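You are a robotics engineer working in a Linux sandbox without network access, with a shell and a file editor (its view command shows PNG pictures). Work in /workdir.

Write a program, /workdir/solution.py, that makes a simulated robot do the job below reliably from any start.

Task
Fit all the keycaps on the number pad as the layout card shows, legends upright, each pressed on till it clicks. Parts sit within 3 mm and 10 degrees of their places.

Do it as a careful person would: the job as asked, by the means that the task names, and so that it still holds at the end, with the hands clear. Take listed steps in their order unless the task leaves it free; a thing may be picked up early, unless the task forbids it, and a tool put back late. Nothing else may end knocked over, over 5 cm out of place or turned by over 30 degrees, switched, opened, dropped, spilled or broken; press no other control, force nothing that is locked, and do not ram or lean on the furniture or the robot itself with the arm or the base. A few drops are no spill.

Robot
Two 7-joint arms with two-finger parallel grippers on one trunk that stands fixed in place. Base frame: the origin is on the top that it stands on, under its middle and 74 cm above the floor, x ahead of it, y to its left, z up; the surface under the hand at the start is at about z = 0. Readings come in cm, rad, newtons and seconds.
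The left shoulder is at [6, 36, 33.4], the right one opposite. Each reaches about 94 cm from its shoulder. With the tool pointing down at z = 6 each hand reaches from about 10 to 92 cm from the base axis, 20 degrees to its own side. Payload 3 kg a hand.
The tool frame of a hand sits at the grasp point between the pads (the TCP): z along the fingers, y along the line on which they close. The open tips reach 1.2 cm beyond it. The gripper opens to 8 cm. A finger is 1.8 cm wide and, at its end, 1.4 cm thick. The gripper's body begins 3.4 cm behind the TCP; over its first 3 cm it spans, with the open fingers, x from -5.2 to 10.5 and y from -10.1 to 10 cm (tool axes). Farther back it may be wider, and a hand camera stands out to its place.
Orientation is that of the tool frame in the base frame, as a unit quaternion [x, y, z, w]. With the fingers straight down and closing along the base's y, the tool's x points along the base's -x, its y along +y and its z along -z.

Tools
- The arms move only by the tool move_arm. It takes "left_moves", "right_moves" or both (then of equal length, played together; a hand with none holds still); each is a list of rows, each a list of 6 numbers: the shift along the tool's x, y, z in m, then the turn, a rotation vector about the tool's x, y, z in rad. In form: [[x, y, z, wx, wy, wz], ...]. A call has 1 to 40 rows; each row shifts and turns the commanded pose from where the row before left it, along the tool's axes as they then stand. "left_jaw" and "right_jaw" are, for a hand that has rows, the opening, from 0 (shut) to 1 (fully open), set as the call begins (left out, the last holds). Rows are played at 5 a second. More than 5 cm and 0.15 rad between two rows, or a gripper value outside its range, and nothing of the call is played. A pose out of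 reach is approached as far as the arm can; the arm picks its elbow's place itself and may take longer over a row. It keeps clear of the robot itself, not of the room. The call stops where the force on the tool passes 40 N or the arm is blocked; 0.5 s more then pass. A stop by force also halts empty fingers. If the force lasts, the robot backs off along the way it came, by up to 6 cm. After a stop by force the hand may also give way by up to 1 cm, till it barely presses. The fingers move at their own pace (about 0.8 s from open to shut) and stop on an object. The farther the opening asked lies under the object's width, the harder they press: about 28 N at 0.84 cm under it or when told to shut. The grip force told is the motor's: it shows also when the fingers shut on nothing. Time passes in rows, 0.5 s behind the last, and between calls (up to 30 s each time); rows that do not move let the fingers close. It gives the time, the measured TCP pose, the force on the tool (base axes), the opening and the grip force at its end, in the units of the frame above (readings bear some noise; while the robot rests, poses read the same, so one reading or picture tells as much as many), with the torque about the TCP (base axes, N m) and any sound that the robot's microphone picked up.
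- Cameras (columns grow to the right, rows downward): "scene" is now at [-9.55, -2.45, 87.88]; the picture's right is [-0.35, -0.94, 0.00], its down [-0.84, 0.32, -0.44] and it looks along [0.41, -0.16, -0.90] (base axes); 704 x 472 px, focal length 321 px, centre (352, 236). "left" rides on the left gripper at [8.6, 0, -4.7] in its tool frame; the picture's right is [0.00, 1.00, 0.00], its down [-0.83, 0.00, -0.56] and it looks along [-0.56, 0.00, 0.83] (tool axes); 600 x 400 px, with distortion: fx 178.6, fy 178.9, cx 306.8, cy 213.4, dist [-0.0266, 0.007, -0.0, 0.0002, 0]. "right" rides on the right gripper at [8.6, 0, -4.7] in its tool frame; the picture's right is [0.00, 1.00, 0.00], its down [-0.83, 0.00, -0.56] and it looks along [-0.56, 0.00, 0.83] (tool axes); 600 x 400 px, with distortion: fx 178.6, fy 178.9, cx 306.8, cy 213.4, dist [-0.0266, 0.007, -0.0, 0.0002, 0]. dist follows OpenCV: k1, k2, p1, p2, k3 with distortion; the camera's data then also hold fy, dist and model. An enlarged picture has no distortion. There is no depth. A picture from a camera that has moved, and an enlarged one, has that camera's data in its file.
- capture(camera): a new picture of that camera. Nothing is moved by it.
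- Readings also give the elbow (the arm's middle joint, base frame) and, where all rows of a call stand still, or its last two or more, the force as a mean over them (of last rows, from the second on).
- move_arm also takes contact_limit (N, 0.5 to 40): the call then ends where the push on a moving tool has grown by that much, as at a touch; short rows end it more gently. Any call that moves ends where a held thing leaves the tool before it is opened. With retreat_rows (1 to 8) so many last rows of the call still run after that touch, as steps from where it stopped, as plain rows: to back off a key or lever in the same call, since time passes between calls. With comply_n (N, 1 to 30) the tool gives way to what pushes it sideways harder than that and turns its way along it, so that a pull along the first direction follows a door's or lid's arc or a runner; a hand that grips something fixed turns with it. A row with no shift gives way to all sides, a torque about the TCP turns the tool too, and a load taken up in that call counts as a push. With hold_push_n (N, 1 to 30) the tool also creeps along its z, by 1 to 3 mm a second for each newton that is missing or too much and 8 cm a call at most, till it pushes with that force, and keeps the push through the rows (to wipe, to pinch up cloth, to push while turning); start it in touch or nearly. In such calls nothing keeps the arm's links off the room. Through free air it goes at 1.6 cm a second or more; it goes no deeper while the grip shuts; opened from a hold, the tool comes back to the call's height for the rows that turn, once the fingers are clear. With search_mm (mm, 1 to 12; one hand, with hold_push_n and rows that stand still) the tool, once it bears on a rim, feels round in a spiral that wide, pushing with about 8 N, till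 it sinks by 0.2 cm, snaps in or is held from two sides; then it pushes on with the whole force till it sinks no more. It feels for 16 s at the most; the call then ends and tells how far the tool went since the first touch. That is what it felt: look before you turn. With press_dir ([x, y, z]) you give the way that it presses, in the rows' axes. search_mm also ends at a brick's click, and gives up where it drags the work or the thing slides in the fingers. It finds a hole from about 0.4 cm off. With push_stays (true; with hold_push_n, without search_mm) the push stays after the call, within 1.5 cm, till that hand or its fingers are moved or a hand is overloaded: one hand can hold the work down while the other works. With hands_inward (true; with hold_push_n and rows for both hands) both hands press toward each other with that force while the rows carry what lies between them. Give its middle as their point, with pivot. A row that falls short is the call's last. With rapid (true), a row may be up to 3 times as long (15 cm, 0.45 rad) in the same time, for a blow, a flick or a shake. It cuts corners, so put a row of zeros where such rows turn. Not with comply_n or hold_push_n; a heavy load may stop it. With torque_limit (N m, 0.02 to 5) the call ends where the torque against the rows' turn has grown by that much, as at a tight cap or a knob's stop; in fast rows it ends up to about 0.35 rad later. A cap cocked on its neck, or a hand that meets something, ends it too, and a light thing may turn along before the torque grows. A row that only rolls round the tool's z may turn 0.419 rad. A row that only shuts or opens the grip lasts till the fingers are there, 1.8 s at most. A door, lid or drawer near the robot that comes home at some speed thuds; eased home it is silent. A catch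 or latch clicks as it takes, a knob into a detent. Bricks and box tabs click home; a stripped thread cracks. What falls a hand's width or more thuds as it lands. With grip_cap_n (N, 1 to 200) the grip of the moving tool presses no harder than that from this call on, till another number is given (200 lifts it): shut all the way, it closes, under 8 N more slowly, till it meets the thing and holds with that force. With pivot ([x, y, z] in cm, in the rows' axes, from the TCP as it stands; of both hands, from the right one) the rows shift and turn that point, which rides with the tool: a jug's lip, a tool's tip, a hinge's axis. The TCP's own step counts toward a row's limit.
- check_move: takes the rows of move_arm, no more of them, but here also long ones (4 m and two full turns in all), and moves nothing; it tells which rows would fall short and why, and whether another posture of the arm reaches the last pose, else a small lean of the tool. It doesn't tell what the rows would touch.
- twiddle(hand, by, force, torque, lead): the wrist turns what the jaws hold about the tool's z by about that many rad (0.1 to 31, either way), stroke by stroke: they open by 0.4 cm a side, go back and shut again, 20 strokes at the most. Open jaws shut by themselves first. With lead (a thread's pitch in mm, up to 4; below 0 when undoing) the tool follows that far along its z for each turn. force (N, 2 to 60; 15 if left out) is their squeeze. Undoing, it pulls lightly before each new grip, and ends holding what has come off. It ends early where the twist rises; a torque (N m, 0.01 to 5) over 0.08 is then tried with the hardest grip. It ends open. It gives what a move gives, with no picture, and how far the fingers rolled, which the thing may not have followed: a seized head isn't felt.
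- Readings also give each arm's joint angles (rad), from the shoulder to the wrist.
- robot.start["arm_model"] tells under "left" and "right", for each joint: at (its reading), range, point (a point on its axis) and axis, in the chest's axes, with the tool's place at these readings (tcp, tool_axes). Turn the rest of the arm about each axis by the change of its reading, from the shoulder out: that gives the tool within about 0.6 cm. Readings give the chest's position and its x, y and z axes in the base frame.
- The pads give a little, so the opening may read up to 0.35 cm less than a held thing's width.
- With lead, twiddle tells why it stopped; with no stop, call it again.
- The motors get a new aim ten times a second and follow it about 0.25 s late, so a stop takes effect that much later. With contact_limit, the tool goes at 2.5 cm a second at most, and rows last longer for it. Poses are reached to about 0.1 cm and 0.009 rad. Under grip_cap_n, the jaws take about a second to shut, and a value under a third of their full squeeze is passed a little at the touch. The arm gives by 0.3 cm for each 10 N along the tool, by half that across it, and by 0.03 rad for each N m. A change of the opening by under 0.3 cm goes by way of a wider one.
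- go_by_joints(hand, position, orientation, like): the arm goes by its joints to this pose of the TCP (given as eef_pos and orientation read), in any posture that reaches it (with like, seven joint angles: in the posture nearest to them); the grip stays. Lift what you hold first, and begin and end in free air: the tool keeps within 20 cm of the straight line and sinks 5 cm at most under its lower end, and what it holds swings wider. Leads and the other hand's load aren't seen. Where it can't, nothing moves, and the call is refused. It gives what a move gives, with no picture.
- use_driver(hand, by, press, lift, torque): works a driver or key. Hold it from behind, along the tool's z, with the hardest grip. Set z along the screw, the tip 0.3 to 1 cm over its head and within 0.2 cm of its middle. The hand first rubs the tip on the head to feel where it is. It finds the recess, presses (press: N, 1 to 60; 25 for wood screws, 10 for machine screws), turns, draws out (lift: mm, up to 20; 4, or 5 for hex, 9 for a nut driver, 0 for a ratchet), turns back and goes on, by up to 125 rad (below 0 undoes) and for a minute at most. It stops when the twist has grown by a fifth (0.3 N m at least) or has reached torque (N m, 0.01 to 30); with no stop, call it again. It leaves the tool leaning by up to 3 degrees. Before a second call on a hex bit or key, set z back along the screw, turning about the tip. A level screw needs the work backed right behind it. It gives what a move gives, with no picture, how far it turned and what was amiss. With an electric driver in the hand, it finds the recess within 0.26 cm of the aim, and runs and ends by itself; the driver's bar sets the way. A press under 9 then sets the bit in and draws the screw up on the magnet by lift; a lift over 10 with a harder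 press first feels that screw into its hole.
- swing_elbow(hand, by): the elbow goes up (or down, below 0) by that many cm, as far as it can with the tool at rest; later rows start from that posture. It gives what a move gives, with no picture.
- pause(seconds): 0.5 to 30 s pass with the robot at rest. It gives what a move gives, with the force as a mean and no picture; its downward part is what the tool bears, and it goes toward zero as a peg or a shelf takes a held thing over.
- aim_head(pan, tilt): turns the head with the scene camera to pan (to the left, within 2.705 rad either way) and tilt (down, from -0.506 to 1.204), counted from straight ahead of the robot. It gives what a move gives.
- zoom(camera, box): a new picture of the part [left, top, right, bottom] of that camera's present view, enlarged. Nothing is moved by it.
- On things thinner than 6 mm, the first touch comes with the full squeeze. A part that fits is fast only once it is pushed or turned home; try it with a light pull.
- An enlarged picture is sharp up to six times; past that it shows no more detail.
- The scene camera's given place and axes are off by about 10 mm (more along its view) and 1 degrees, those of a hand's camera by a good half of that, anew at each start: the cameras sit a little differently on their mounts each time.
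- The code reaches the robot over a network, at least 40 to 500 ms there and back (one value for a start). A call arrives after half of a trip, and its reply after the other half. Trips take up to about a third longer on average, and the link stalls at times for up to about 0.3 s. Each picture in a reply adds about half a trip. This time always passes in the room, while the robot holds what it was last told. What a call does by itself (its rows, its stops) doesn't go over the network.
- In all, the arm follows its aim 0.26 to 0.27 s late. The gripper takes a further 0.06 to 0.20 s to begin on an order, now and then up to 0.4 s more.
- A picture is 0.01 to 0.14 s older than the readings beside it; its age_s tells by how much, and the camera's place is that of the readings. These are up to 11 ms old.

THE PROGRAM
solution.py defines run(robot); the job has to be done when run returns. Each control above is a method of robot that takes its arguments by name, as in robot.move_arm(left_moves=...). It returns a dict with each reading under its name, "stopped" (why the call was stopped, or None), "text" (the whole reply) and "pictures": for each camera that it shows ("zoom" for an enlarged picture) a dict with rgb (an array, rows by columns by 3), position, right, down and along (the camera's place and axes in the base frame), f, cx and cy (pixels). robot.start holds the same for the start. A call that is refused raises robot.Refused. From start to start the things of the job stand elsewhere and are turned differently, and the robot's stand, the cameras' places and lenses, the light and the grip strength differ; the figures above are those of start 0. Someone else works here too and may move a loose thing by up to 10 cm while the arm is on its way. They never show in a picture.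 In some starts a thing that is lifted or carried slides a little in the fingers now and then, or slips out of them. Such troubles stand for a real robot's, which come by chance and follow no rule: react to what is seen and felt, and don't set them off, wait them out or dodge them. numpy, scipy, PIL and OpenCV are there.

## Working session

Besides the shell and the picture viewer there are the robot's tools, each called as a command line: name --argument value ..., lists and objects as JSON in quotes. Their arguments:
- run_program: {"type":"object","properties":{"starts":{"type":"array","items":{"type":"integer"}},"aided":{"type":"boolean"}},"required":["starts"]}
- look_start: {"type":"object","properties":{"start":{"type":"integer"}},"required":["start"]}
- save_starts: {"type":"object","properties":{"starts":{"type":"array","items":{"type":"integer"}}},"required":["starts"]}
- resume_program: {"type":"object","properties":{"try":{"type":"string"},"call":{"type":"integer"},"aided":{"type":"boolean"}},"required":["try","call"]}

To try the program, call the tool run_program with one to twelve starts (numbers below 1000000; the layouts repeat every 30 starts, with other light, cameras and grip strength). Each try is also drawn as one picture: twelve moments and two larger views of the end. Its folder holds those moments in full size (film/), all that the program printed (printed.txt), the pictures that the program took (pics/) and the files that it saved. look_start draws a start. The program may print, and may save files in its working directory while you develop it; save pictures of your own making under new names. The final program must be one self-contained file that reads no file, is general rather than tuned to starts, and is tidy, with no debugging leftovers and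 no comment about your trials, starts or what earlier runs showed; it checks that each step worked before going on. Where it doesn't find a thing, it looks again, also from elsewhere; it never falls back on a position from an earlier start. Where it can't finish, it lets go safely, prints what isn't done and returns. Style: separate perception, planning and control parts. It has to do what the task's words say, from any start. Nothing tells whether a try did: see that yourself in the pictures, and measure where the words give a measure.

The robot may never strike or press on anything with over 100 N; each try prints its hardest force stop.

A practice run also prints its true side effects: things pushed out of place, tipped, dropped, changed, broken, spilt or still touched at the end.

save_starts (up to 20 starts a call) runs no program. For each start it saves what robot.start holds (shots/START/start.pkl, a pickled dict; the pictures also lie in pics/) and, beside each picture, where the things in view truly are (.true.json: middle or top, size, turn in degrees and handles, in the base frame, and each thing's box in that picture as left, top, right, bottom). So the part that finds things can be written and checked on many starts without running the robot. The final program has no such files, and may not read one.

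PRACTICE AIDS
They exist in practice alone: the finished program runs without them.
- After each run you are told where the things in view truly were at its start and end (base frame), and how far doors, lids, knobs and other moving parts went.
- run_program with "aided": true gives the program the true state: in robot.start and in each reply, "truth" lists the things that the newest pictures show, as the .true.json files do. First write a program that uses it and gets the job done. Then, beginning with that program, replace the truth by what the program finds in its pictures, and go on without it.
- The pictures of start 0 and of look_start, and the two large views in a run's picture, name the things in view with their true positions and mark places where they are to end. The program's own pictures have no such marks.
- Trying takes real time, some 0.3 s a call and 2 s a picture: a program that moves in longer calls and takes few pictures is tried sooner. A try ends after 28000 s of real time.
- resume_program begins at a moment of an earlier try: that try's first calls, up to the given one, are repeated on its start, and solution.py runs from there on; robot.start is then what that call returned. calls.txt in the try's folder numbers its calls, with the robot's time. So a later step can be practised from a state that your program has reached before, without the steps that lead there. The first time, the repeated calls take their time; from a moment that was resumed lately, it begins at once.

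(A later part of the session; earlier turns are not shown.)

```bash
cd /workdir; python3 -c "
import json,pickle
names=set()
for s in range(30):
    allt={}
    for c in ['scene','left','right']:
        for t in json.load(open(f'shots/{s}/pics/000_{c}.true.json'))['things']:
            allt[t['name']]=t
    d=pickle.load(open(f'shots/{s}/start.pkl','rb'))
    names|=set(allt)
    print(s,[(n,t['centre'],t['yaw'],t['size']) for n,t in allt.items() if 'keycap' not in n])
    if s>=20: print('   ',[(n.replace(' keycap',''),t['centre'],t['yaw'],t['tilt']) for n,t in allt.items()])
print(names)
import numpy as np
from PIL import Image
for k in range(0,30,6):
    ims=[pickle.load(open(f'shots/{s}/start.pkl','rb'))['pictures']['scene']['rgb'] for s in range(k,k+6)]
    Image.fromarray(np.vstack([np.hstack(ims[0:2]),np.hstack(ims[2:4]),np.hstack(ims[4:6])])).save(f'pics/sheet{k}.png')
"
```

```text
0 [('number pad', [18.2, -5.4, 1.1], 97.0, [9.0, 11.7, 2.2])]
1 [('number pad', [27.8, 3.5, 1.1], -90.0, [9.0, 11.7, 2.2])]
2 [('number pad', [27.8, 3.5, 1.1], -90.0, [9.0, 11.7, 2.2])]
3 [('number pad', [27.8, -6.5, 1.1], -90.0, [9.0, 11.7, 2.2])]
4 [('number pad', [27.8, 3.5, 1.1], -90.0, [9.0, 11.7, 2.2])]
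5 [('number pad', [37.0, 6.6, 1.1], 87.0, [9.0, 11.7, 2.2])]
6 [('number pad', [27.8, 13.5, 1.1], -90.0, [9.0, 11.7, 2.2])]
7 [('number pad', [23.0, 2.9, 1.1], -95.0, [9.0, 11.7, 2.2])]
8 [('number pad', [27.8, -1.5, 1.1], -90.0, [9.0, 11.7, 2.2])]
9 [('number pad', [27.8, 3.5, 1.1], -90.0, [9.0, 11.7, 2.2])]
10 [('number pad', [27.8, 3.5, 1.1], -90.0, [9.0, 11.7, 2.2])]
11 [('number pad', [27.8, 8.5, 1.1], -90.0, [9.0, 11.7, 2.2]), ('layout card', [56.6, 6.1, 13.3], -84.0, [42.0, 19.3, 26.5]), ('cap tray', [29.8, 25.5, 0.5], -90.0, [18.0, 18.0, 0.9]), ('knurled knob', [44.2, 44.0, 1.2], -90.0, [1.8, 1.8, 1.6])]
12 [('number pad', [27.8, -6.5, 1.1], -90.0, [9.0, 11.7, 2.2])]
13 [('number pad', [27.8, 13.5, 1.1], -90.0, [9.0, 11.7, 2.2])]
14 [('number pad', [27.8, 8.5, 1.1], -90.0, [9.0, 11.7, 2.2])]
15 [('number pad', [27.8, 3.5, 1.1], -90.0, [9.0, 11.7, 2.2])]
16 [('number pad', [30.9, 4.9, 1.1], -91.0, [9.0, 11.7, 2.2])]
17 [('number pad', [27.8, 3.5, 1.1], -90.0, [9.0, 11.7, 2.2]), ('layout card', [56.3, 5.9, 13.3], -92.0, [42.0, 19.3, 26.5])]
18 [('number pad', [21.1, 3.3, 1.1], -5.0, [9.0, 11.7, 2.2])]
19 [('number pad', [20.1, -7.3, 1.1], -106.0, [9.0, 11.7, 2.2])]
20 [('number pad', [27.8, 3.5, 1.1], -90.0, [9.0, 11.7, 2.2])]
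    [('number pad', [27.8, 3.5, 1.1], -90.0, 0), ('num lock', [31.9, 32.9, 0.6], -75.0, 0), ('slash', [36.4, 4.4, 0.6], 164.0, 0), ('star', [17.2, -14.8, 0.6], 169.0, 0), ('minus', [14.3, -2.7, 0.6], 27.0, 0), ('seven', [37.5, -19.8, 1.0], -169.0, 0), ('eight', [23.2, -32.0, 0.6], 95.0, 0), ('nine', [15.1, 26.8, 0.6], -106.0, 0), ('plus', [22.1, -21.8, 0.6], 173.0, 0), ('four', [33.7, -16.5, 1.0], -46.0, 0), ('five', [24.5, 25.4, 1.0], -141.0, 0), ('six', [20.4, 32.9, 0.6], 105.0, 0), ('one', [13.9, 10.5, 0.6], -19.0, 0), ('two', [11.7, 4.0, 0.6], -98.0, 0), ('three', [41.0, 5.5, 0.6], -98.0, 0), ('enter', [42.0, -0.2, 0.6], 11.0, 0)]
21 [('number pad', [27.8, 3.5, 1.1], -90.0, [9.0, 11.7, 2.2])]
    [('number pad', [27.8, 3.5, 1.1], -90.0, 0), ('num lock', [13.4, 0.8, 0.6], -171.0, 0), ('slash', [40.4, 13.1, 0.6], 69.0, 0), ('star', [12.0, 9.7, 0.6], -147.0, 0), ('minus', [17.0, -21.8, 0.6], -164.0, 0), ('seven', [34.6, -18.4, 1.0], -173.0, 0), ('eight', [37.4, 2.9, 0.6], 13.0, 0), ('nine', [30.5, 28.5, 1.0], -152.0, 0), ('plus', [11.3, -24.9, 0.6], -19.0, 0), ('four', [17.3, 1.8, 0.6], -158.0, 0), ('five', [43.6, 1.3, 0.6], -143.0, 0), ('six', [43.6, 23.5, 0.6], 40.0, 0), ('one', [16.8, 22.2, 0.6], 36.0, 0), ('two', [36.5, -11.4, 1.0], -148.0, 0), ('three', [15.1, 14.0, 0.6], 167.0, 0), ('enter', [25.5, 20.9, 1.0], -32.0, 0)]
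22 [('number pad', [22.8, -1.5, 1.1], -90.0, [9.0, 11.7, 2.2])]
    [('number pad', [22.8, -1.5, 1.1], -90.0, 0), ('num lock', [5.5, 11.6, 0.6], 156.0, 0), ('slash', [10.4, 16.1, 0.6], -59.0, 0), ('star', [10.2, -19.7, 0.6], -65.0, 0), ('minus', [37.0, -12.9, 0.6], 5.0, 0), ('seven', [29.6, -23.4, 1.0], -173.0, 0), ('eight', [9.1, -13.7, 0.6], -111.0, 0), ('nine', [19.7, 10.7, 1.0], 31.0, 0), ('plus', [33.8, -6.0, 0.6], 19.0, 0), ('four', [13.0, -12.8, 0.6], -86.0, 0), ('six', [23.8, 10.8, 1.0], -12.0, 0), ('one', [36.6, 5.2, 0.6], 44.0, 0), ('two', [13.3, -2.1, 0.6], 169.0, 0), ('three', [27.7, 9.4, 1.0], -174.0, 0), ('enter', [37.0, 16.1, 0.6], 163.0, 0), ('zero', [19.5, -18.4, 1.0], -87.0, 0)]
23 [('number pad', [27.8, 13.5, 1.1], -90.0, [9.0, 11.7, 2.2])]
    [('number pad', [27.8, 13.5, 1.1], -90.0, 0), ('num lock', [44.7, 30.1, 0.6], 151.0, 0), ('slash', [14.5, 22.6, 0.6], -135.0, 0), ('star', [7.2, 7.2, 0.6], -76.0, 0), ('minus', [16.0, -15.5, 0.6], -16.0, 0), ('seven', [35.1, -9.6, 1.0], -172.0, 0), ('eight', [38.1, -15.4, 0.6], 91.0, 0), ('nine', [23.7, 35.0, 1.0], 180.0, 0), ('plus', [25.9, 1.0, 1.0], -104.0, 0), ('four', [31.1, -1.8, 1.0], 133.0, 0), ('five', [42.6, 18.6, 0.6], -97.0, 0), ('six', [22.9, 24.5, 1.0], 0.0, 0), ('one', [42.1, 25.8, 0.6], 73.0, 0), ('two', [19.7, 3.9, 0.6], -13.0, 0), ('three', [42.0, 37.4, 0.6], -92.0, 0), ('enter', [40.9, 13.3, 0.6], 63.0, 0)]
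24 [('number pad', [27.8, 3.5, 1.1], -90.0, [9.0, 11.7, 2.2])]
    [('number pad', [27.8, 3.5, 1.1], -90.0, 0), ('num lock', [27.8, 19.5, 1.0], -116.0, 0), ('slash', [41.5, 16.7, 0.6], 93.0, 0), ('star', [30.4, -30.2, 0.6], -79.0, 0), ('minus', [22.2, -7.9, 1.0], -15.0, 0), ('seven', [34.6, -18.4, 1.0], -173.0, 0), ('eight', [42.7, 2.1, 0.6], -15.0, 0), ('nine', [21.5, 20.4, 1.0], 80.0, 0), ('plus', [12.0, -15.4, 0.6], 67.0, 0), ('four', [37.9, 1.0, 0.6], 80.0, 0), ('five', [13.5, -3.1, 0.6], 91.0, 0), ('one', [11.4, 13.5, 0.6], -139.0, 0), ('two', [42.8, -16.1, 0.6], -43.0, 0), ('three', [42.2, 28.2, 0.6], 71.0, 0), ('enter', [9.1, 25.1, 0.6], 88.0, 0), ('zero', [24.5, -13.4, 1.0], -87.0, 0)]
25 [('number pad', [15.5, -1.9, 1.1], -90.0, [9.0, 11.7, 2.2])]
    [('number pad', [15.5, -1.9, 1.1], -90.0, 0), ('num lock', [26.7, 12.6, 1.0], 171.0, 0), ('slash', [37.0, 21.3, 1.0], -139.0, 0), ('star', [30.6, -0.7, 0.6], -120.0, 0), ('minus', [46.3, -27.9, 0.6], -158.0, 0), ('seven', [33.8, -25.2, 1.0], -176.0, 0), ('eight', [35.6, -6.2, 0.6], 95.0, 0), ('nine', [34.6, 16.5, 1.0], 34.0, 0), ('plus', [6.7, -22.1, 0.6], 108.0, 0), ('four', [24.6, -32.3, 0.6], -100.0, 0), ('five', [12.7, -15.3, 0.6], 98.0, 0), ('six', [14.9, 11.3, 0.6], 48.0, 0), ('one', [22.0, 27.5, 0.6], 176.0, 0), ('two', [30.8, -14.7, 1.0], 171.0, 0), ('three', [25.0, 1.0, 0.6], -137.0, 0), ('enter', [10.5, 19.5, 0.6], -151.0, 0)]
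26 [('number pad', [17.1, 4.5, 1.1], 77.0, [9.0, 11.7, 2.2]), ('layout card', [59.4, 0.8, 13.3], -82.0, [42.0, 19.3, 26.5]), ('cap tray', [29.3, -14.2, 0.5], -90.0, [18.0, 18.0, 0.9])]
    [('number pad', [17.1, 4.5, 1.1], 77.0, 0), ('num lock', [39.8, 0.4, 0.6], 77.0, 0), ('minus', [26.1, -28.9, 0.6], -92.0, 0), ('plus', [8.5, -7.0, 0.6], -78.0, 0), ('five', [17.5, 25.6, 0.6], 94.0, 0), ('six', [20.7, 37.9, 0.6], 148.0, 0), ('two', [44.5, 0.7, 0.6], -101.0, 0), ('three', [42.4, 5.5, 0.6], -23.0, 0), ('enter', [52.1, 26.6, 0.6], -169.0, 0), ('zero', [24.0, -14.1, 1.0], -86.0, 0), ('dot', [14.1, -7.3, 0.6], -12.0, 0), ('layout card', [59.4, 0.8, 13.3], -82.0, 0), ('cap tray', [29.3, -14.2, 0.5], -90.0, 0)]
27 [('number pad', [27.8, -6.5, 1.1], -90.0, [9.0, 11.7, 2.2])]
    [('number pad', [27.8, -6.5, 1.1], -90.0, 0), ('num lock', [40.5, 19.7, 0.6], 27.0, 0), ('slash', [33.8, 8.2, 1.0], 79.0, 0), ('star', [39.3, -10.2, 0.6], -88.0, 0), ('minus', [8.4, -19.2, 0.6], 165.0, 0), ('seven', [34.6, -28.4, 1.0], -173.0, 0), ('eight', [16.9, 4.9, 0.6], -56.0, 0), ('nine', [17.9, -16.6, 0.6], 79.0, 0), ('plus', [27.6, -39.2, 0.6], -61.0, 0), ('four', [7.8, -24.9, 0.6], -94.0, 0), ('five', [18.7, -7.2, 0.6], -122.0, 0), ('six', [31.1, 16.0, 1.0], -2.0, 0), ('one', [36.3, -5.8, 0.6], 107.0, 0), ('two', [36.4, -1.6, 0.6], 166.0, 0), ('three', [42.4, 4.4, 0.6], 43.0, 0), ('enter', [5.9, 7.2, 0.6], -54.0, 0)]
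28 [('number pad', [15.6, 3.1, 1.1], -77.0, [9.0, 11.7, 2.2]), ('layout card', [57.0, 6.5, 13.3], -94.0, [42.0, 19.3, 26.5]), ('cap tray', [29.8, -13.5, 0.5], -90.0, [18.0, 18.0, 0.9])]
    [('number pad', [15.6, 3.1, 1.1], -77.0, 0), ('num lock', [36.8, 23.7, 1.0], -3.0, 0), ('slash', [32.1, 31.7, 0.6], 163.0, 0), ('minus', [31.2, 2.0, 0.6], 167.0, 0), ('seven', [34.6, -18.4, 1.0], -173.0, 0), ('eight', [32.6, -28.8, 0.6], 15.0, 0), ('nine', [19.4, 28.1, 0.6], -115.0, 0), ('plus', [27.0, -21.0, 1.0], -86.0, 0), ('four', [28.5, -26.2, 0.6], 1.0, 0), ('six', [42.7, 25.7, 0.6], -64.0, 0), ('two', [29.4, -13.1, 1.0], -120.0, 0), ('three', [36.5, 6.1, 0.6], 114.0, 0), ('enter', [23.8, 26.1, 1.0], 163.0, 0), ('zero', [24.5, -13.4, 1.0], -87.0, 0), ('layout card', [57.0, 6.5, 13.3], -94.0, 0), ('cap tray', [29.8, -13.5, 0.5], -90.0, 0)]
29 [('number pad', [27.8, 3.5, 1.1], -90.0, [9.0, 11.7, 2.2])]
    [('number pad', [27.8, 3.5, 1.1], -90.0, 0), ('num lock', [37.3, 0.4, 0.6], -119.0, 0), ('slash', [41.7, 25.1, 0.6], -13.0, 0), ('star', [43.3, -16.0, 0.6], -36.0, 0), ('minus', [21.4, -28.1, 0.6], 148.0, 0), ('seven', [34.6, -18.4, 1.0], -173.0, 0), ('eight', [14.4, 10.5, 0.6], 166.0, 0), ('nine', [29.3, 33.0, 0.6], 59.0, 0), ('plus', [46.4, -27.2, 0.6], -105.0, 0), ('four', [37.2, -12.4, 1.0], -31.0, 0), ('five', [28.0, 13.4, 1.0], 166.0, 0), ('six', [40.8, 7.8, 0.6], -156.0, 0), ('one', [9.2, 14.4, 0.6], -81.0, 0), ('two', [26.8, -25.8, 0.6], 0.0, 0), ('three', [28.9, 21.2, 1.0], -62.0, 0), ('enter', [23.0, 17.9, 1.0], -89.0, 0)]
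{'two keycap', 'seven keycap', 'knurled knob', 'zero keycap', 'five keycap', 'minus keycap', 'nine keycap', 'layout card', 'eight keycap', 'slash keycap', 'num lock keycap', 'one keycap', 'number pad', 'enter keycap', 'plus keycap', 'three keycap', 'cap tray', 'four keycap', 'six keycap', 'dot keycap', 'star keycap'}
```

View /workdir/pics/sheet0.png

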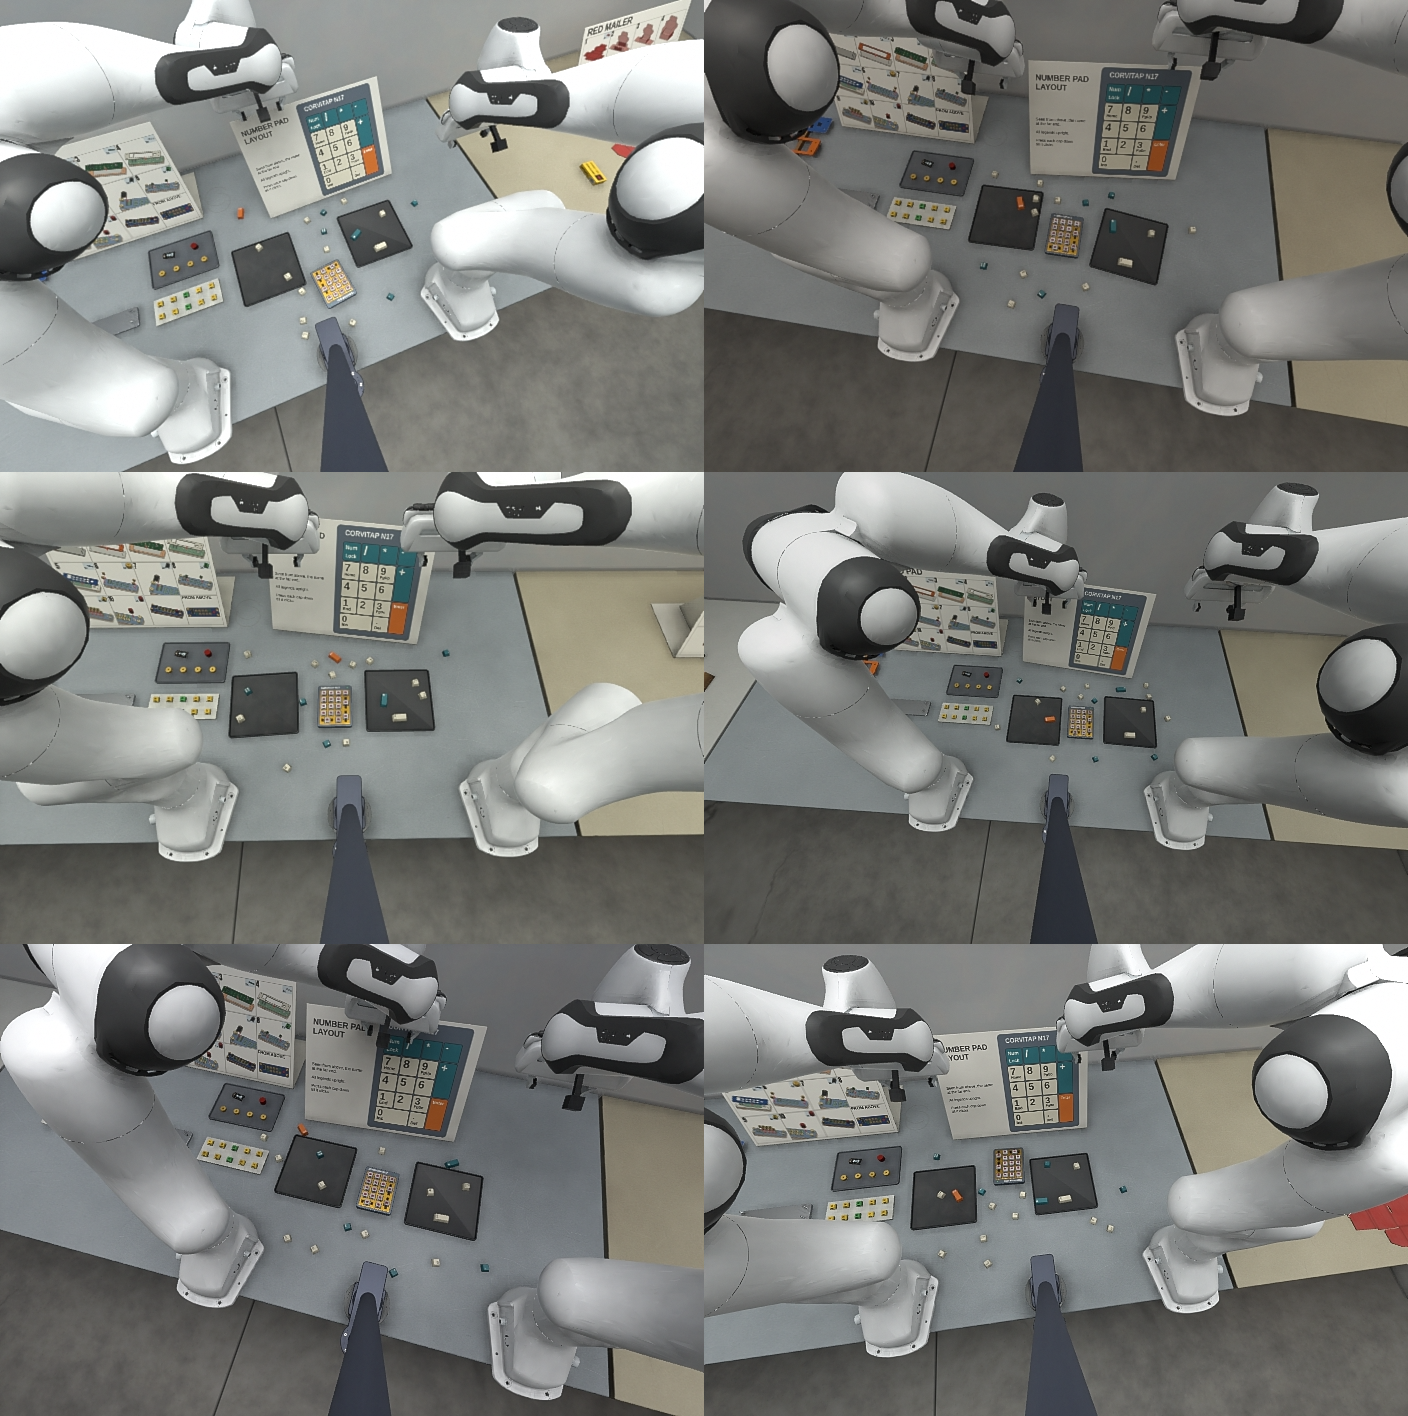

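```bash
cd /workdir; cat > lib0.py <<'EOF'
import numpy as np, pickle, time
from scipy.spatial.transform import Rotation as Rot
def down(yaw):
    return Rot.from_euler('z',yaw,degrees=True)*Rot.from_quat([0,1,0,0])
class R:
    def __init__(s,robot):
        s.r=robot; s.last=robot.start
        s.cmd={h:(np.array(robot.start[h+'_eef_pos']),Rot.from_quat(robot.start[h+'_orientation'])) for h in('left','right')}
    def rows(s,h,p,R,step=4.5,ang=0.14):
        p0,R0=s.cmd[h]
        dv=(R0.inv()*R).as_rotvec()
        n=int(max(1,np.ceil(np.linalg.norm(p-p0)/step),np.ceil(np.linalg.norm(dv)/ang)))
        out=[];Rc=R0
        for i in range(n):
            out.append(list(Rc.inv().apply((p-p0)/n)/100)+list(dv/n))
            Rc=Rc*Rot.from_rotvec(dv/n)
        return [[float(x) for x in r] for r in out]
    def go(s,h,p,R,jaw=None,step=4.5,**kw):
        p=np.array(p,float)
        a={h+'_moves':s.rows(h,p,R,step)}
        if jaw is not None:a[h+'_jaw']=jaw
        s.last=s.r.move_arm(**a,**kw); s.cmd[h]=(p,R)
        L=s.last
        print(h,p,'->',L[h+'_eef_pos'],L[h+'_orientation'],L[h+'_wrist_force'],L[h+'_opening'],L['stopped'],L['t'],list(L.get('pictures',{})))
        return L
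EOF
cat lib0.py > solution.py; cat >> solution.py <<'EOF'
def run(robot):
    r=R(robot)
    print(robot.start['truth'] if 'truth' in robot.start else None)
    z=robot.zoom(camera='scene',box=[300,190,417,268]); print(z['text']); print({k:v for k,v in z['pictures']['zoom'].items() if k!='rgb'},z['pictures']['zoom']['rgb'].shape)
    z=robot.zoom(camera='scene',box=[320,50,500,190])
    z=robot.zoom(camera='scene',box=[300,270,420,400])
    L=r.go('left',[30,3.5,20],down(0)); print(L['text']); print(L.keys())
    L=r.go('left',[28,3.5,8],down(0))
    z=robot.zoom(camera='left',box=[200,130,400,290]); print({k:v for k,v in z['pictures']['zoom'].items() if k!='rgb'},z['pictures']['zoom']['rgb'].shape)
    L=r.go('left',[33,3.5,5],down(0))
    z=robot.zoom(camera='left',box=[200,80,400,240])
    L=r.go('left',[38.3,6.9,6],down(0))
    z=robot.zoom(camera='left',box=[250,180,350,280])
    L=r.go('left',[42,6.9,3.5],down(0))
    z=robot.zoom(camera='left',box=[250,150,350,250])
    L=r.go('left',[42,6.9,10],down(0),jaw=0)
    z=robot.zoom(camera='left',box=[230,220,390,340])
    print(L.get('truth'))
EOF
```

```text
(no output)
```

run_program --starts '[1]' --aided true

```text
start 1: the program ran to its end; ended at 10 s after 14 calls; force stops 0; side effects: none; picture: runs/004_start1/film.png
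truly, at the start (base frame, cm): number pad middle [27.8, 3.5, 1.1], turned -90.0 degrees; num lock keycap middle [16.2, 23.0, 0.6], turned 180.0 degrees; slash keycap middle [11.3, 6.8, 0.6], turned -29.0 degrees; star keycap middle [42.4, -7.9, 0.6], turned 83.0 degrees; minus keycap middle [38.9, -0.9, 0.6], turned 103.0 degrees; seven keycap middle [32.1, -19.5, 1.0], turned 179.0 degrees; eight keycap middle [43.0, 12.8, 0.6], turned 95.0 degrees; nine keycap middle [33.4, 12.6, 1.0], turned -59.0 degrees; plus keycap middle [32.6, -9.1, 1.0], turned -85.0 degrees; four keycap middle [35.0, -30.5, 0.6], turned -173.0 degrees; five keycap middle [15.6, 12.4, 0.6], turned -148.0 degrees; six keycap middle [38.3, 6.9, 0.6], turned -85.0 degrees; one keycap middle [7.6, 13.8, 0.6], turned -14.0 degrees; two keycap middle [14.8, -3.8, 0.6], turned -56.0 degrees; three keycap middle [43.9, 26.3, 0.6], turned 169.0 degrees; enter keycap middle [35.6, 17.1, 1.0], turned 110.0 degrees
truly, at the end (base frame, cm): number pad middle [27.8, 3.5, 1.1], turned -90.0 degrees; num lock keycap middle [16.2, 23.0, 0.6], turned 180.0 degrees; slash keycap middle [11.3, 6.8, 0.6], turned -29.0 degrees; star keycap middle [42.4, -7.9, 0.6], turned 83.0 degrees; minus keycap middle [38.9, -0.9, 0.6], turned 103.0 degrees; seven keycap middle [32.1, -19.5, 1.0], turned 179.0 degrees; eight keycap middle [43.0, 12.8, 0.6], turned 95.0 degrees; nine keycap middle [33.4, 12.6, 1.0], turned -59.0 degrees; plus keycap middle [32.6, -9.1, 1.0], turned -85.0 degrees; four keycap middle [35.0, -30.5, 0.6], turned -173.0 degrees; five keycap middle [15.6, 12.4, 0.6], turned -148.0 degrees; six keycap middle [38.3, 6.9, 0.6], turned -85.0 degrees; one keycap middle [7.6, 13.8, 0.6], turned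 -14.0 degrees; two keycap middle [14.8, -3.8, 0.6], turned -56.0 degrees; three keycap middle [43.9, 26.3, 0.6], turned 169.0 degrees; enter keycap middle [35.6, 17.1, 1.0], turned 110.0 degrees
3.   3.5  5. ] -> [32.93, 3.71, 4.89] [0.001, 1.0, 0.0, -0.001] [-0.6, -0.3, 0.6] 8.0 None 5.6 []
left [38.3  6.9  6. ] -> [38.28, 6.96, 6.08] [0.001, 1.0, -0.001, -0.001] [-0.8, -0.3, -0.9] 8.0 None 6.8 []
left [42.   6.9  3.5] -> [41.86, 7.0, 3.77] [0.0, 1.0, 0.0, -0.001] [0.1, 0.2, -1.0] 8.0 None 8.0 []
left [42.   6.9 10. ] -> [42.35, 6.98, 9.99] [0.001, 1.0, -0.002, 0.002] [0.5, 0.3, 0.4] 0.02 None 9.8 []
[{'name': 'number pad', 'centre': [27.8, 3.5, 1.1], 'size': [9.0, 11.7, 2.2], 'yaw': -90.0, 'tilt': 0, 'foot_top_z': [0.0, 2.3]}, {'name': 'num lock keycap', 'centre': [16.2, 23.0, 0.6], 'size': [1.8, 1.8, 1.2], 'yaw': 180.0, 'tilt': 0, 'foot_top_z': [0.0, 1.2]}, {'name': 'slash keycap', 'centre': [11.3, 6.8, 0.6], 'size': [1.8, 1.8, 1.2], 'yaw': -29.0, 'tilt': 0, 'foot_top_z': [0.0, 1.2]}, {'name': 'star keycap', 'centre': [42.4, -7.9, 0.6], 'size': [1.8, 1.8, 1.2], 'yaw': 83.0, 'tilt': 0, 'foot_top_z': [0.0, 1.2]}, {'name': 'minus keycap', 'centre': [38.9, -0.9, 0.6], 'size': [1.8, 1.8, 1.2], 'yaw': 103.0, 'tilt': 0, 'foot_top_z': [0.0, 1.2]}, {'name': 'seven keycap', 'centre': [32.1, -19.5, 1.0], 'size': [1.8, 1.8, 1.2], 'yaw': 179.0, 'tilt': 0, 'foot_top_z': [0.4, 1.6]}, {'name': 'eight keycap', 'centre': [43.0, 12.8, 0.6], 'size': [1.8, 1.8, 1.2], 'yaw': 95.0, 'tilt': 0, 'foot_top_z': [0.0, 1.2]}, {'name': 'nine keycap', 'centre': [33.4, 12.6, 1.0], 'size': [1.8, 1.8, 1.2], 'yaw': -59.0, 'tilt': 0, 'foot_top_z': [0.4, 1.6]}, {'name': 'plus keycap', 'centre': [32.6, -9.1, 1.0], 'size': [1.8, 3.7, 1.2], 'yaw': -85.0, 'tilt': 0, 'foot_top_z': [0.4, 1.6]}, {'name': 'four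 keycap', 'centre': [35.0, -30.5, 0.6], 'size': [1.8, 1.8, 1.2], 'yaw': -173.0, 'tilt': 0, 'foot_top_z': [0.0, 1.2]}, {'name': 'five keycap', 'centre': [15.6, 12.4, 0.6], 'size': [1.8, 1.8, 1.2], 'yaw': -148.0, 'tilt': 0, 'foot_top_z': [0.0, 1.2]}, {'name': 'six keycap', 'centre': [38.3, 6.9, 0.6], 'size': [1.8, 1.8, 1.2], 'yaw': -85.0, 'tilt': 0, 'foot_top_z': [0.0, 1.2]}, {'name': 'one keycap', 'centre': [7.6, 13.8, 0.6], 'size': [1.8, 1.8, 1.2], 'yaw': -14.0, 'tilt': 0, 'foot_top_z': [0.0, 1.2]}, {'name': 'two keycap', 'centre': [14.8, -3.8, 0.6], 'size': [1.8, 1.8, 1.2], 'yaw': -56.0, 'tilt': 0, 'foot_top_z': [0.0, 1.2]}, {'name': 'three keycap', 'centre': [43.9, 26.3, 0.6], 'size': [1.8, 1.8, 1.2], 'yaw': 169.0, 'tilt': 0, 'foot_top_z': [0.0, 1.2]}, {'name': 'enter keycap', 'centre': [35.6, 17.1, 1.0], 'size': [1.8, 3.7, 1.2], 'yaw': 110.0, 'tilt': 0, 'foot_top_z': [0.4, 1.6]}]
```

```bash
cd /workdir; ls runs/004_start1 runs/004_start1/pics; cut -c1-900 runs/004_start1/printed.txt | sed -n 2,60p; cat runs/004_start1/calls.txt | cut -c1-200
```

```text
runs/004_start1:
calls.txt
film
film.png
pics
printed.txt
solution.py

runs/004_start1/pics:
000_left.json
000_left.png
000_right.json
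000_right.png
000_scene.json
000_scene.png
001_zoom.json
001_zoom.png
002_zoom.json
002_zoom.png
003_zoom.json
003_zoom.png
006_zoom.json
006_zoom.png
009_zoom.json
009_zoom.png
011_zoom.json
011_zoom.png
013_zoom.json
013_zoom.png
015_zoom.json
015_zoom.png
6.02 times; it has an f, cx and cy of its own
{'position': array([-9.63,  0.88, 87.52]), 'right': array([ 0.1366, -0.9906,  0.    ]), 'down': array([-0.9106, -0.1256, -0.3938]), 'along': array([ 0.3901,  0.0538, -0.9192]), 'f': 2096.8, 'cx': 312.9, 'cy': 278.1, 'age_s': 0.042} (472, 704, 3)
left [30.   3.5 20. ] -> [29.81, 3.36, 20.08] [0.0, 1.0, 0.001, 0.001] [0.0, 0.6, 0.1] 8.0 None 3.1 []
t: 3.1
left_eef_pos: [29.81, 3.36, 20.08]
left_orientation: [0.0, 1.0, 0.001, 0.001]
left_wrist_force: [0.0, 0.6, 0.1]
left_moment: [0.0, 0.0, 0.0]
left_opening: 8.0
left_gripper_force: 0.1
left_joint angles: [0.443, -0.237, 0.522, 2.686, 0.187, 0.672, 0.805]
left_elbow: [3.84, 32.33, 66.0]
right_eef_pos: [55.11, -18.87, 34.83]
right_orientation: [0.0, 1.0, 0.0, 0.0]
right_wrist_force: [-0.2, 0.0, 0.0]
right_moment: [-0.01, 0.0, 0.01]
right_opening: 8.02
right_gripper_force: 0.1
right_joint angles: [0.232, -0.094, 0.101, 2.136, 0.01, 1.1, 0.328]
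right_elbow: [10.73, -34.09, 65.7]
left joints allow a turn about the tool's z of: [4.538, -1.92]
chest position: [-0.01, -0.02, 33.39]
chest axes: [[1.0, 0.0, 0.0], [0.0, 1.0, 0.0], [0.0, 0.0, 1.0]]
head pan, tilt: [0.138, 1.166]
dict_keys(['stopped', 'text', 't', 'left_eef_pos', 'left_orientation', 'left_wrist_force', 'left_moment', 'left_opening', 'left_gripper_force', 'left_joint angles', 'left_elbow', 'right_eef_pos', 'right_orientation', 'right_wrist_force', 'right_moment', 'right_opening', 'right_gripper_force', 'right_joint angles', 'right_elbow', "left joints allow a turn about the tool's z of", 'chest position', 'chest axes', 'head pan, tilt', 'truth', 'pictures'])
left [28.   3.5  8. ] -> [27.98, 3.38, 7.99] [0.001, 1.0, 0.001, 0.0] [0.6, -0.4, 0.7] 8.0 None 4.3 []
{'position': array([19.41,  3.43, 12.72]), 'right': array([-1.0e-04,  1.0e+00,  2.1e-03]), 'down': array([ 0.8276, -0.0011,  0.5613]), 'along': array([ 0.5613,  0.0018, -0.8276]), 'f': 436.8, 'cx': 317.1, 'cy': 206.3, 'age_s': 0.034} (396, 600, 3)
left [33.   3.5  5. ] -> [32.93, 3.71, 4.89] [0.001, 1.0, 0.0, -0.001] [-0.6, -0.3, 0.6] 8.0 None 5.6 []
left [38.3  6.9  6. ] -> [38.28, 6.96, 6.08] [0.001, 1.0, -0.001, -0.001] [-0.8, -0.3, -0.9] 8.0 None 6.8 []
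left [42.   6.9  3.5] -> [41.86, 7.0, 3.77] [0.0, 1.0, 0.0, -0.001] [0.1, 0.2, -1.0] 8.0 None 8.0 []
left [42.   6.9 10. ] -> [42.35, 6.98, 9.99] [0.001, 1.0, -0.002, 0.002] [0.5, 0.3, 0.4] 0.02 None 9.8 []
[{'name': 'number pad', 'centre': [27.8, 3.5, 1.1], 'size': [9.0, 11.7, 2.2], 'yaw': -90.0, 'tilt': 0, 'foot_top_z': [0.0, 2.3]}, {'name': 'num lock keycap', 'centre': [16.2, 23.0, 0.6], 'size': [1.8, 1.8, 1.2], 'yaw': 180.0, 'tilt': 0, 'foot_top_z': [0.0, 1.2]}, {'name': 'slash keycap', 'centre': [11.3, 6.8, 0.6], 'size': [1.8, 1.8, 1.2], 'yaw': -29.0, 'tilt': 0, 'foot_top_z': [0.0, 1.2]}, {'name': 'star keycap', 'centre': [42.4, -7.9, 0.6], 'size': [1.8, 1.8, 1.2], 'yaw': 83.0, 'tilt': 0, 'foot_top_z': [0.0, 1.2]}, {'name': 'minus keycap', 'centre': [38.9, -0.9, 0.6], 'size': [1.8, 1.8, 1.2], 'yaw': 103.0, 'tilt': 0, 'foot_top_z': [0.0, 1.2]}, {'name': 'seven keycap', 'centre': [32.1, -19.5, 1.0], 'size': [1.8, 1.8, 1.2], 'yaw': 179.0, 'tilt': 0, 'foot_top_z': [0.4, 1.6]}, {'name': 'eight keycap', 'centre': [43.0, 12.8, 0.6], 'size': [1.8, 1.8, 1.2], 'yaw': 95.0, 'tilt': 0, 'foot_top_z
1 0.1 s zoom
2 0.4 s zoom
3 0.6 s zoom
4 3.1 s move_arm
5 4.3 s move_arm
6 4.4 s zoom
7 5.6 s move_arm
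8 5.7 s zoom
9 6.8 s move_arm
10 7.0 s zoom
11 8.0 s move_arm
12 8.2 s zoom
13 9.8 s move_arm
14 9.9 s zoom
```

```bash
cd /workdir; cat > mont.py <<'EOF'
import sys,numpy as np
from PIL import Image,ImageDraw
def mont(files,out,cols=2,scale=1.0):
    ims=[Image.open(f).convert('RGB') for f in files]
    ims=[i.resize((int(i.width*scale),int(i.height*scale)),Image.LANCZOS) if scale!=1 else i for i in ims]
    w=max(i.width for i in ims);h=max(i.height for i in ims)
    M=Image.new('RGB',(w*cols,h*((len(ims)+cols-1)//cols)))
    for k,i in enumerate(ims):
        ImageDraw.Draw(i).text((2,2),files[k].split('/')[-1],fill=(255,255,0))
        M.paste(i,((k%cols)*w,(k//cols)*h))
    M.save(out)
if __name__=='__main__':
    mont(sys.argv[4:],sys.argv[1],int(sys.argv[2]),float(sys.argv[3]))
EOF
python3 mont.py pics/m.png 2 1 runs/004_start1/pics/*zoom.png
```

```text
(no output)
```

View /workdir/pics/m.png

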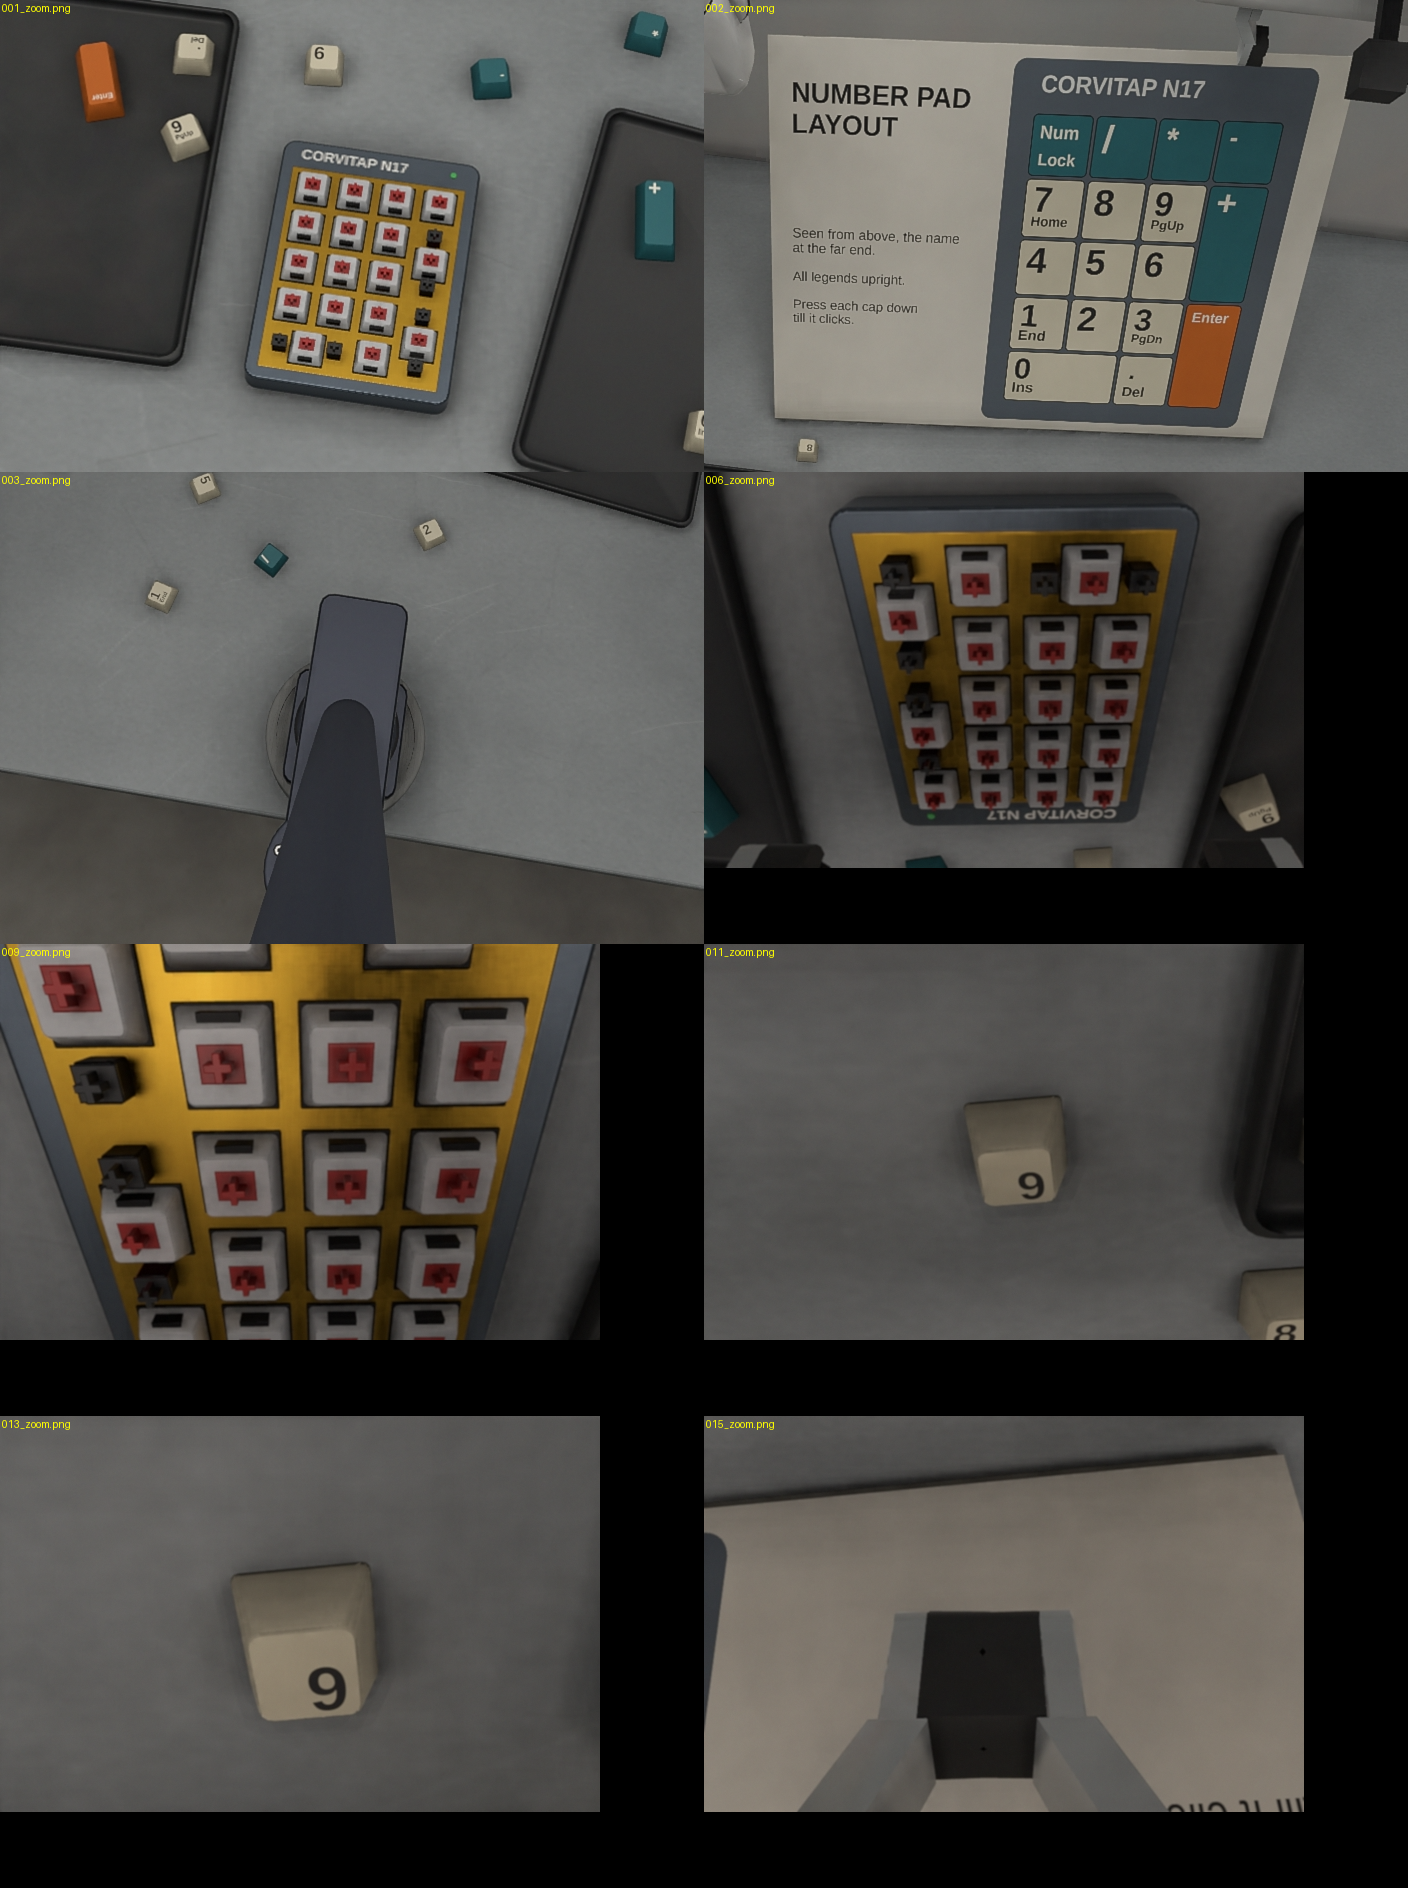

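```bash
cd /workdir; python3 -c "
import pickle,numpy as np,cv2
from PIL import Image
ims=[]
for s in range(30):
    im=pickle.load(open(f'shots/{s}/start.pkl','rb'))['pictures']['scene']['rgb']
    hsv=cv2.cvtColor(im,cv2.COLOR_RGB2HSV)
    m=((abs(hsv[...,0].astype(int)-93)<9)&(hsv[...,1]>120)&(hsv[...,2]>40)).astype(np.uint8)
    m=cv2.morphologyEx(m,cv2.MORPH_CLOSE,np.ones((5,5)))
    n,l,st,c=cv2.connectedComponentsWithStats(m)
    k=1+np.argmax(st[1:,4]); x,y=c[k].astype(int)
    p=np.pad(im,((150,150),(150,150),(0,0)))
    ims.append(cv2.resize(p[y+150-45:y+150+95,x+150-85:x+150+55],(233,233),interpolation=cv2.INTER_CUBIC))
Image.fromarray(np.vstack([np.hstack(ims[i:i+6]) for i in range(0,30,6)])).save('pics/m.png')
"
cat lib0.py > solution.py; cat >> solution.py <<'EOF'
def run(robot):
    r=R(robot); D=[]
    def still(n=3):
        L=robot.move_arm(left_moves=[[0]*6]*n); print('   still',L['left_eef_pos'],L['left_orientation'],L['left_wrist_force'],L['t']); return L
    def shot(pt,half,tag):
        L=robot.pause(seconds=1.0); print('   pause',L['left_eef_pos'],L['left_orientation'],L['t'])
        Rt=Rot.from_quat(L['left_orientation']); p=np.array(L['left_eef_pos'])
        q=Rt.inv().apply(np.array(pt)-p)-[8.6,0,-4.7]
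        z=q@[-.5625,0,.8268]; u=306.8+178.6*q[1]/z; v=213.4+178.9*(q@[-.8268,0,-.5625])/z
        w=max(50,178.6*half/z); h=w*2/3
        u=np.clip(u,w,600-w); v=np.clip(v,h,400-h)
        Z=robot.zoom(camera='left',box=[int(u-w),int(v-h),int(u+w),int(v+h)])
        D.append((tag,{k:v for k,v in L.items() if k not in('pictures','truth')},Z['pictures']['zoom']))
    P=np.array([27.8,3.5,2])
    r.go('left',[30,3.5,20],down(0),jaw=1)
    still();still();still()
    for yaw,off,z in [(0,5,10),(45,5,10),(90,5,10),(-45,5,10),(-90,5,10),(-90,8,6),(0,8,6),(0,0,6),(0,8.6,14)]:
        Rr=down(yaw); r.go('left',P*[1,1,0]-Rr.apply([off,0,0])+[0,0,z],Rr); still()
        shot(P,8 if abs(yaw)>1 else 9,'pad')
    C=np.array([38.3,6.9,0.6])
    for yaw,off,z in [(0,8.6,4),(0,0,3.2),(-90,8.6,4),(-90,0,3.2),(-90,-5,3.2),(-45,0,3.2),(45,0,3.2),(90,0,3.2)]:
        if yaw==0 and off>5: continue
        Rr=down(yaw); r.go('left',C*[1,1,0]-Rr.apply([off,0,0])+[0,0,z+2],Rr); 
        shot(C,2,'cap')
    r.go('left',[20,10,12],down(0))
    for d in [[.1,0,0],[.1,0,0],[.05,0,0],[.02,0,0],[0,.1,0],[0,.05,0],[0,0,-.1],[0,0,-.05],[-.05,0,0],[0,-.05,0]]:
        r.go('left',r.cmd['left'][0]+d,down(0)); still()
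    for j in [1,.5,.25,0]:
        r.go('left',r.cmd['left'][0],down(0),jaw=j); L=still(5)
        Z=robot.zoom(camera='left',box=[190,220,430,380]); D.append(('fing',{k:v for k,v in L.items() if k not in('pictures','truth')},Z['pictures']['zoom']))
    pickle.dump(D,open('data.pkl','wb'))
EOF
```

```text
(no output)
```

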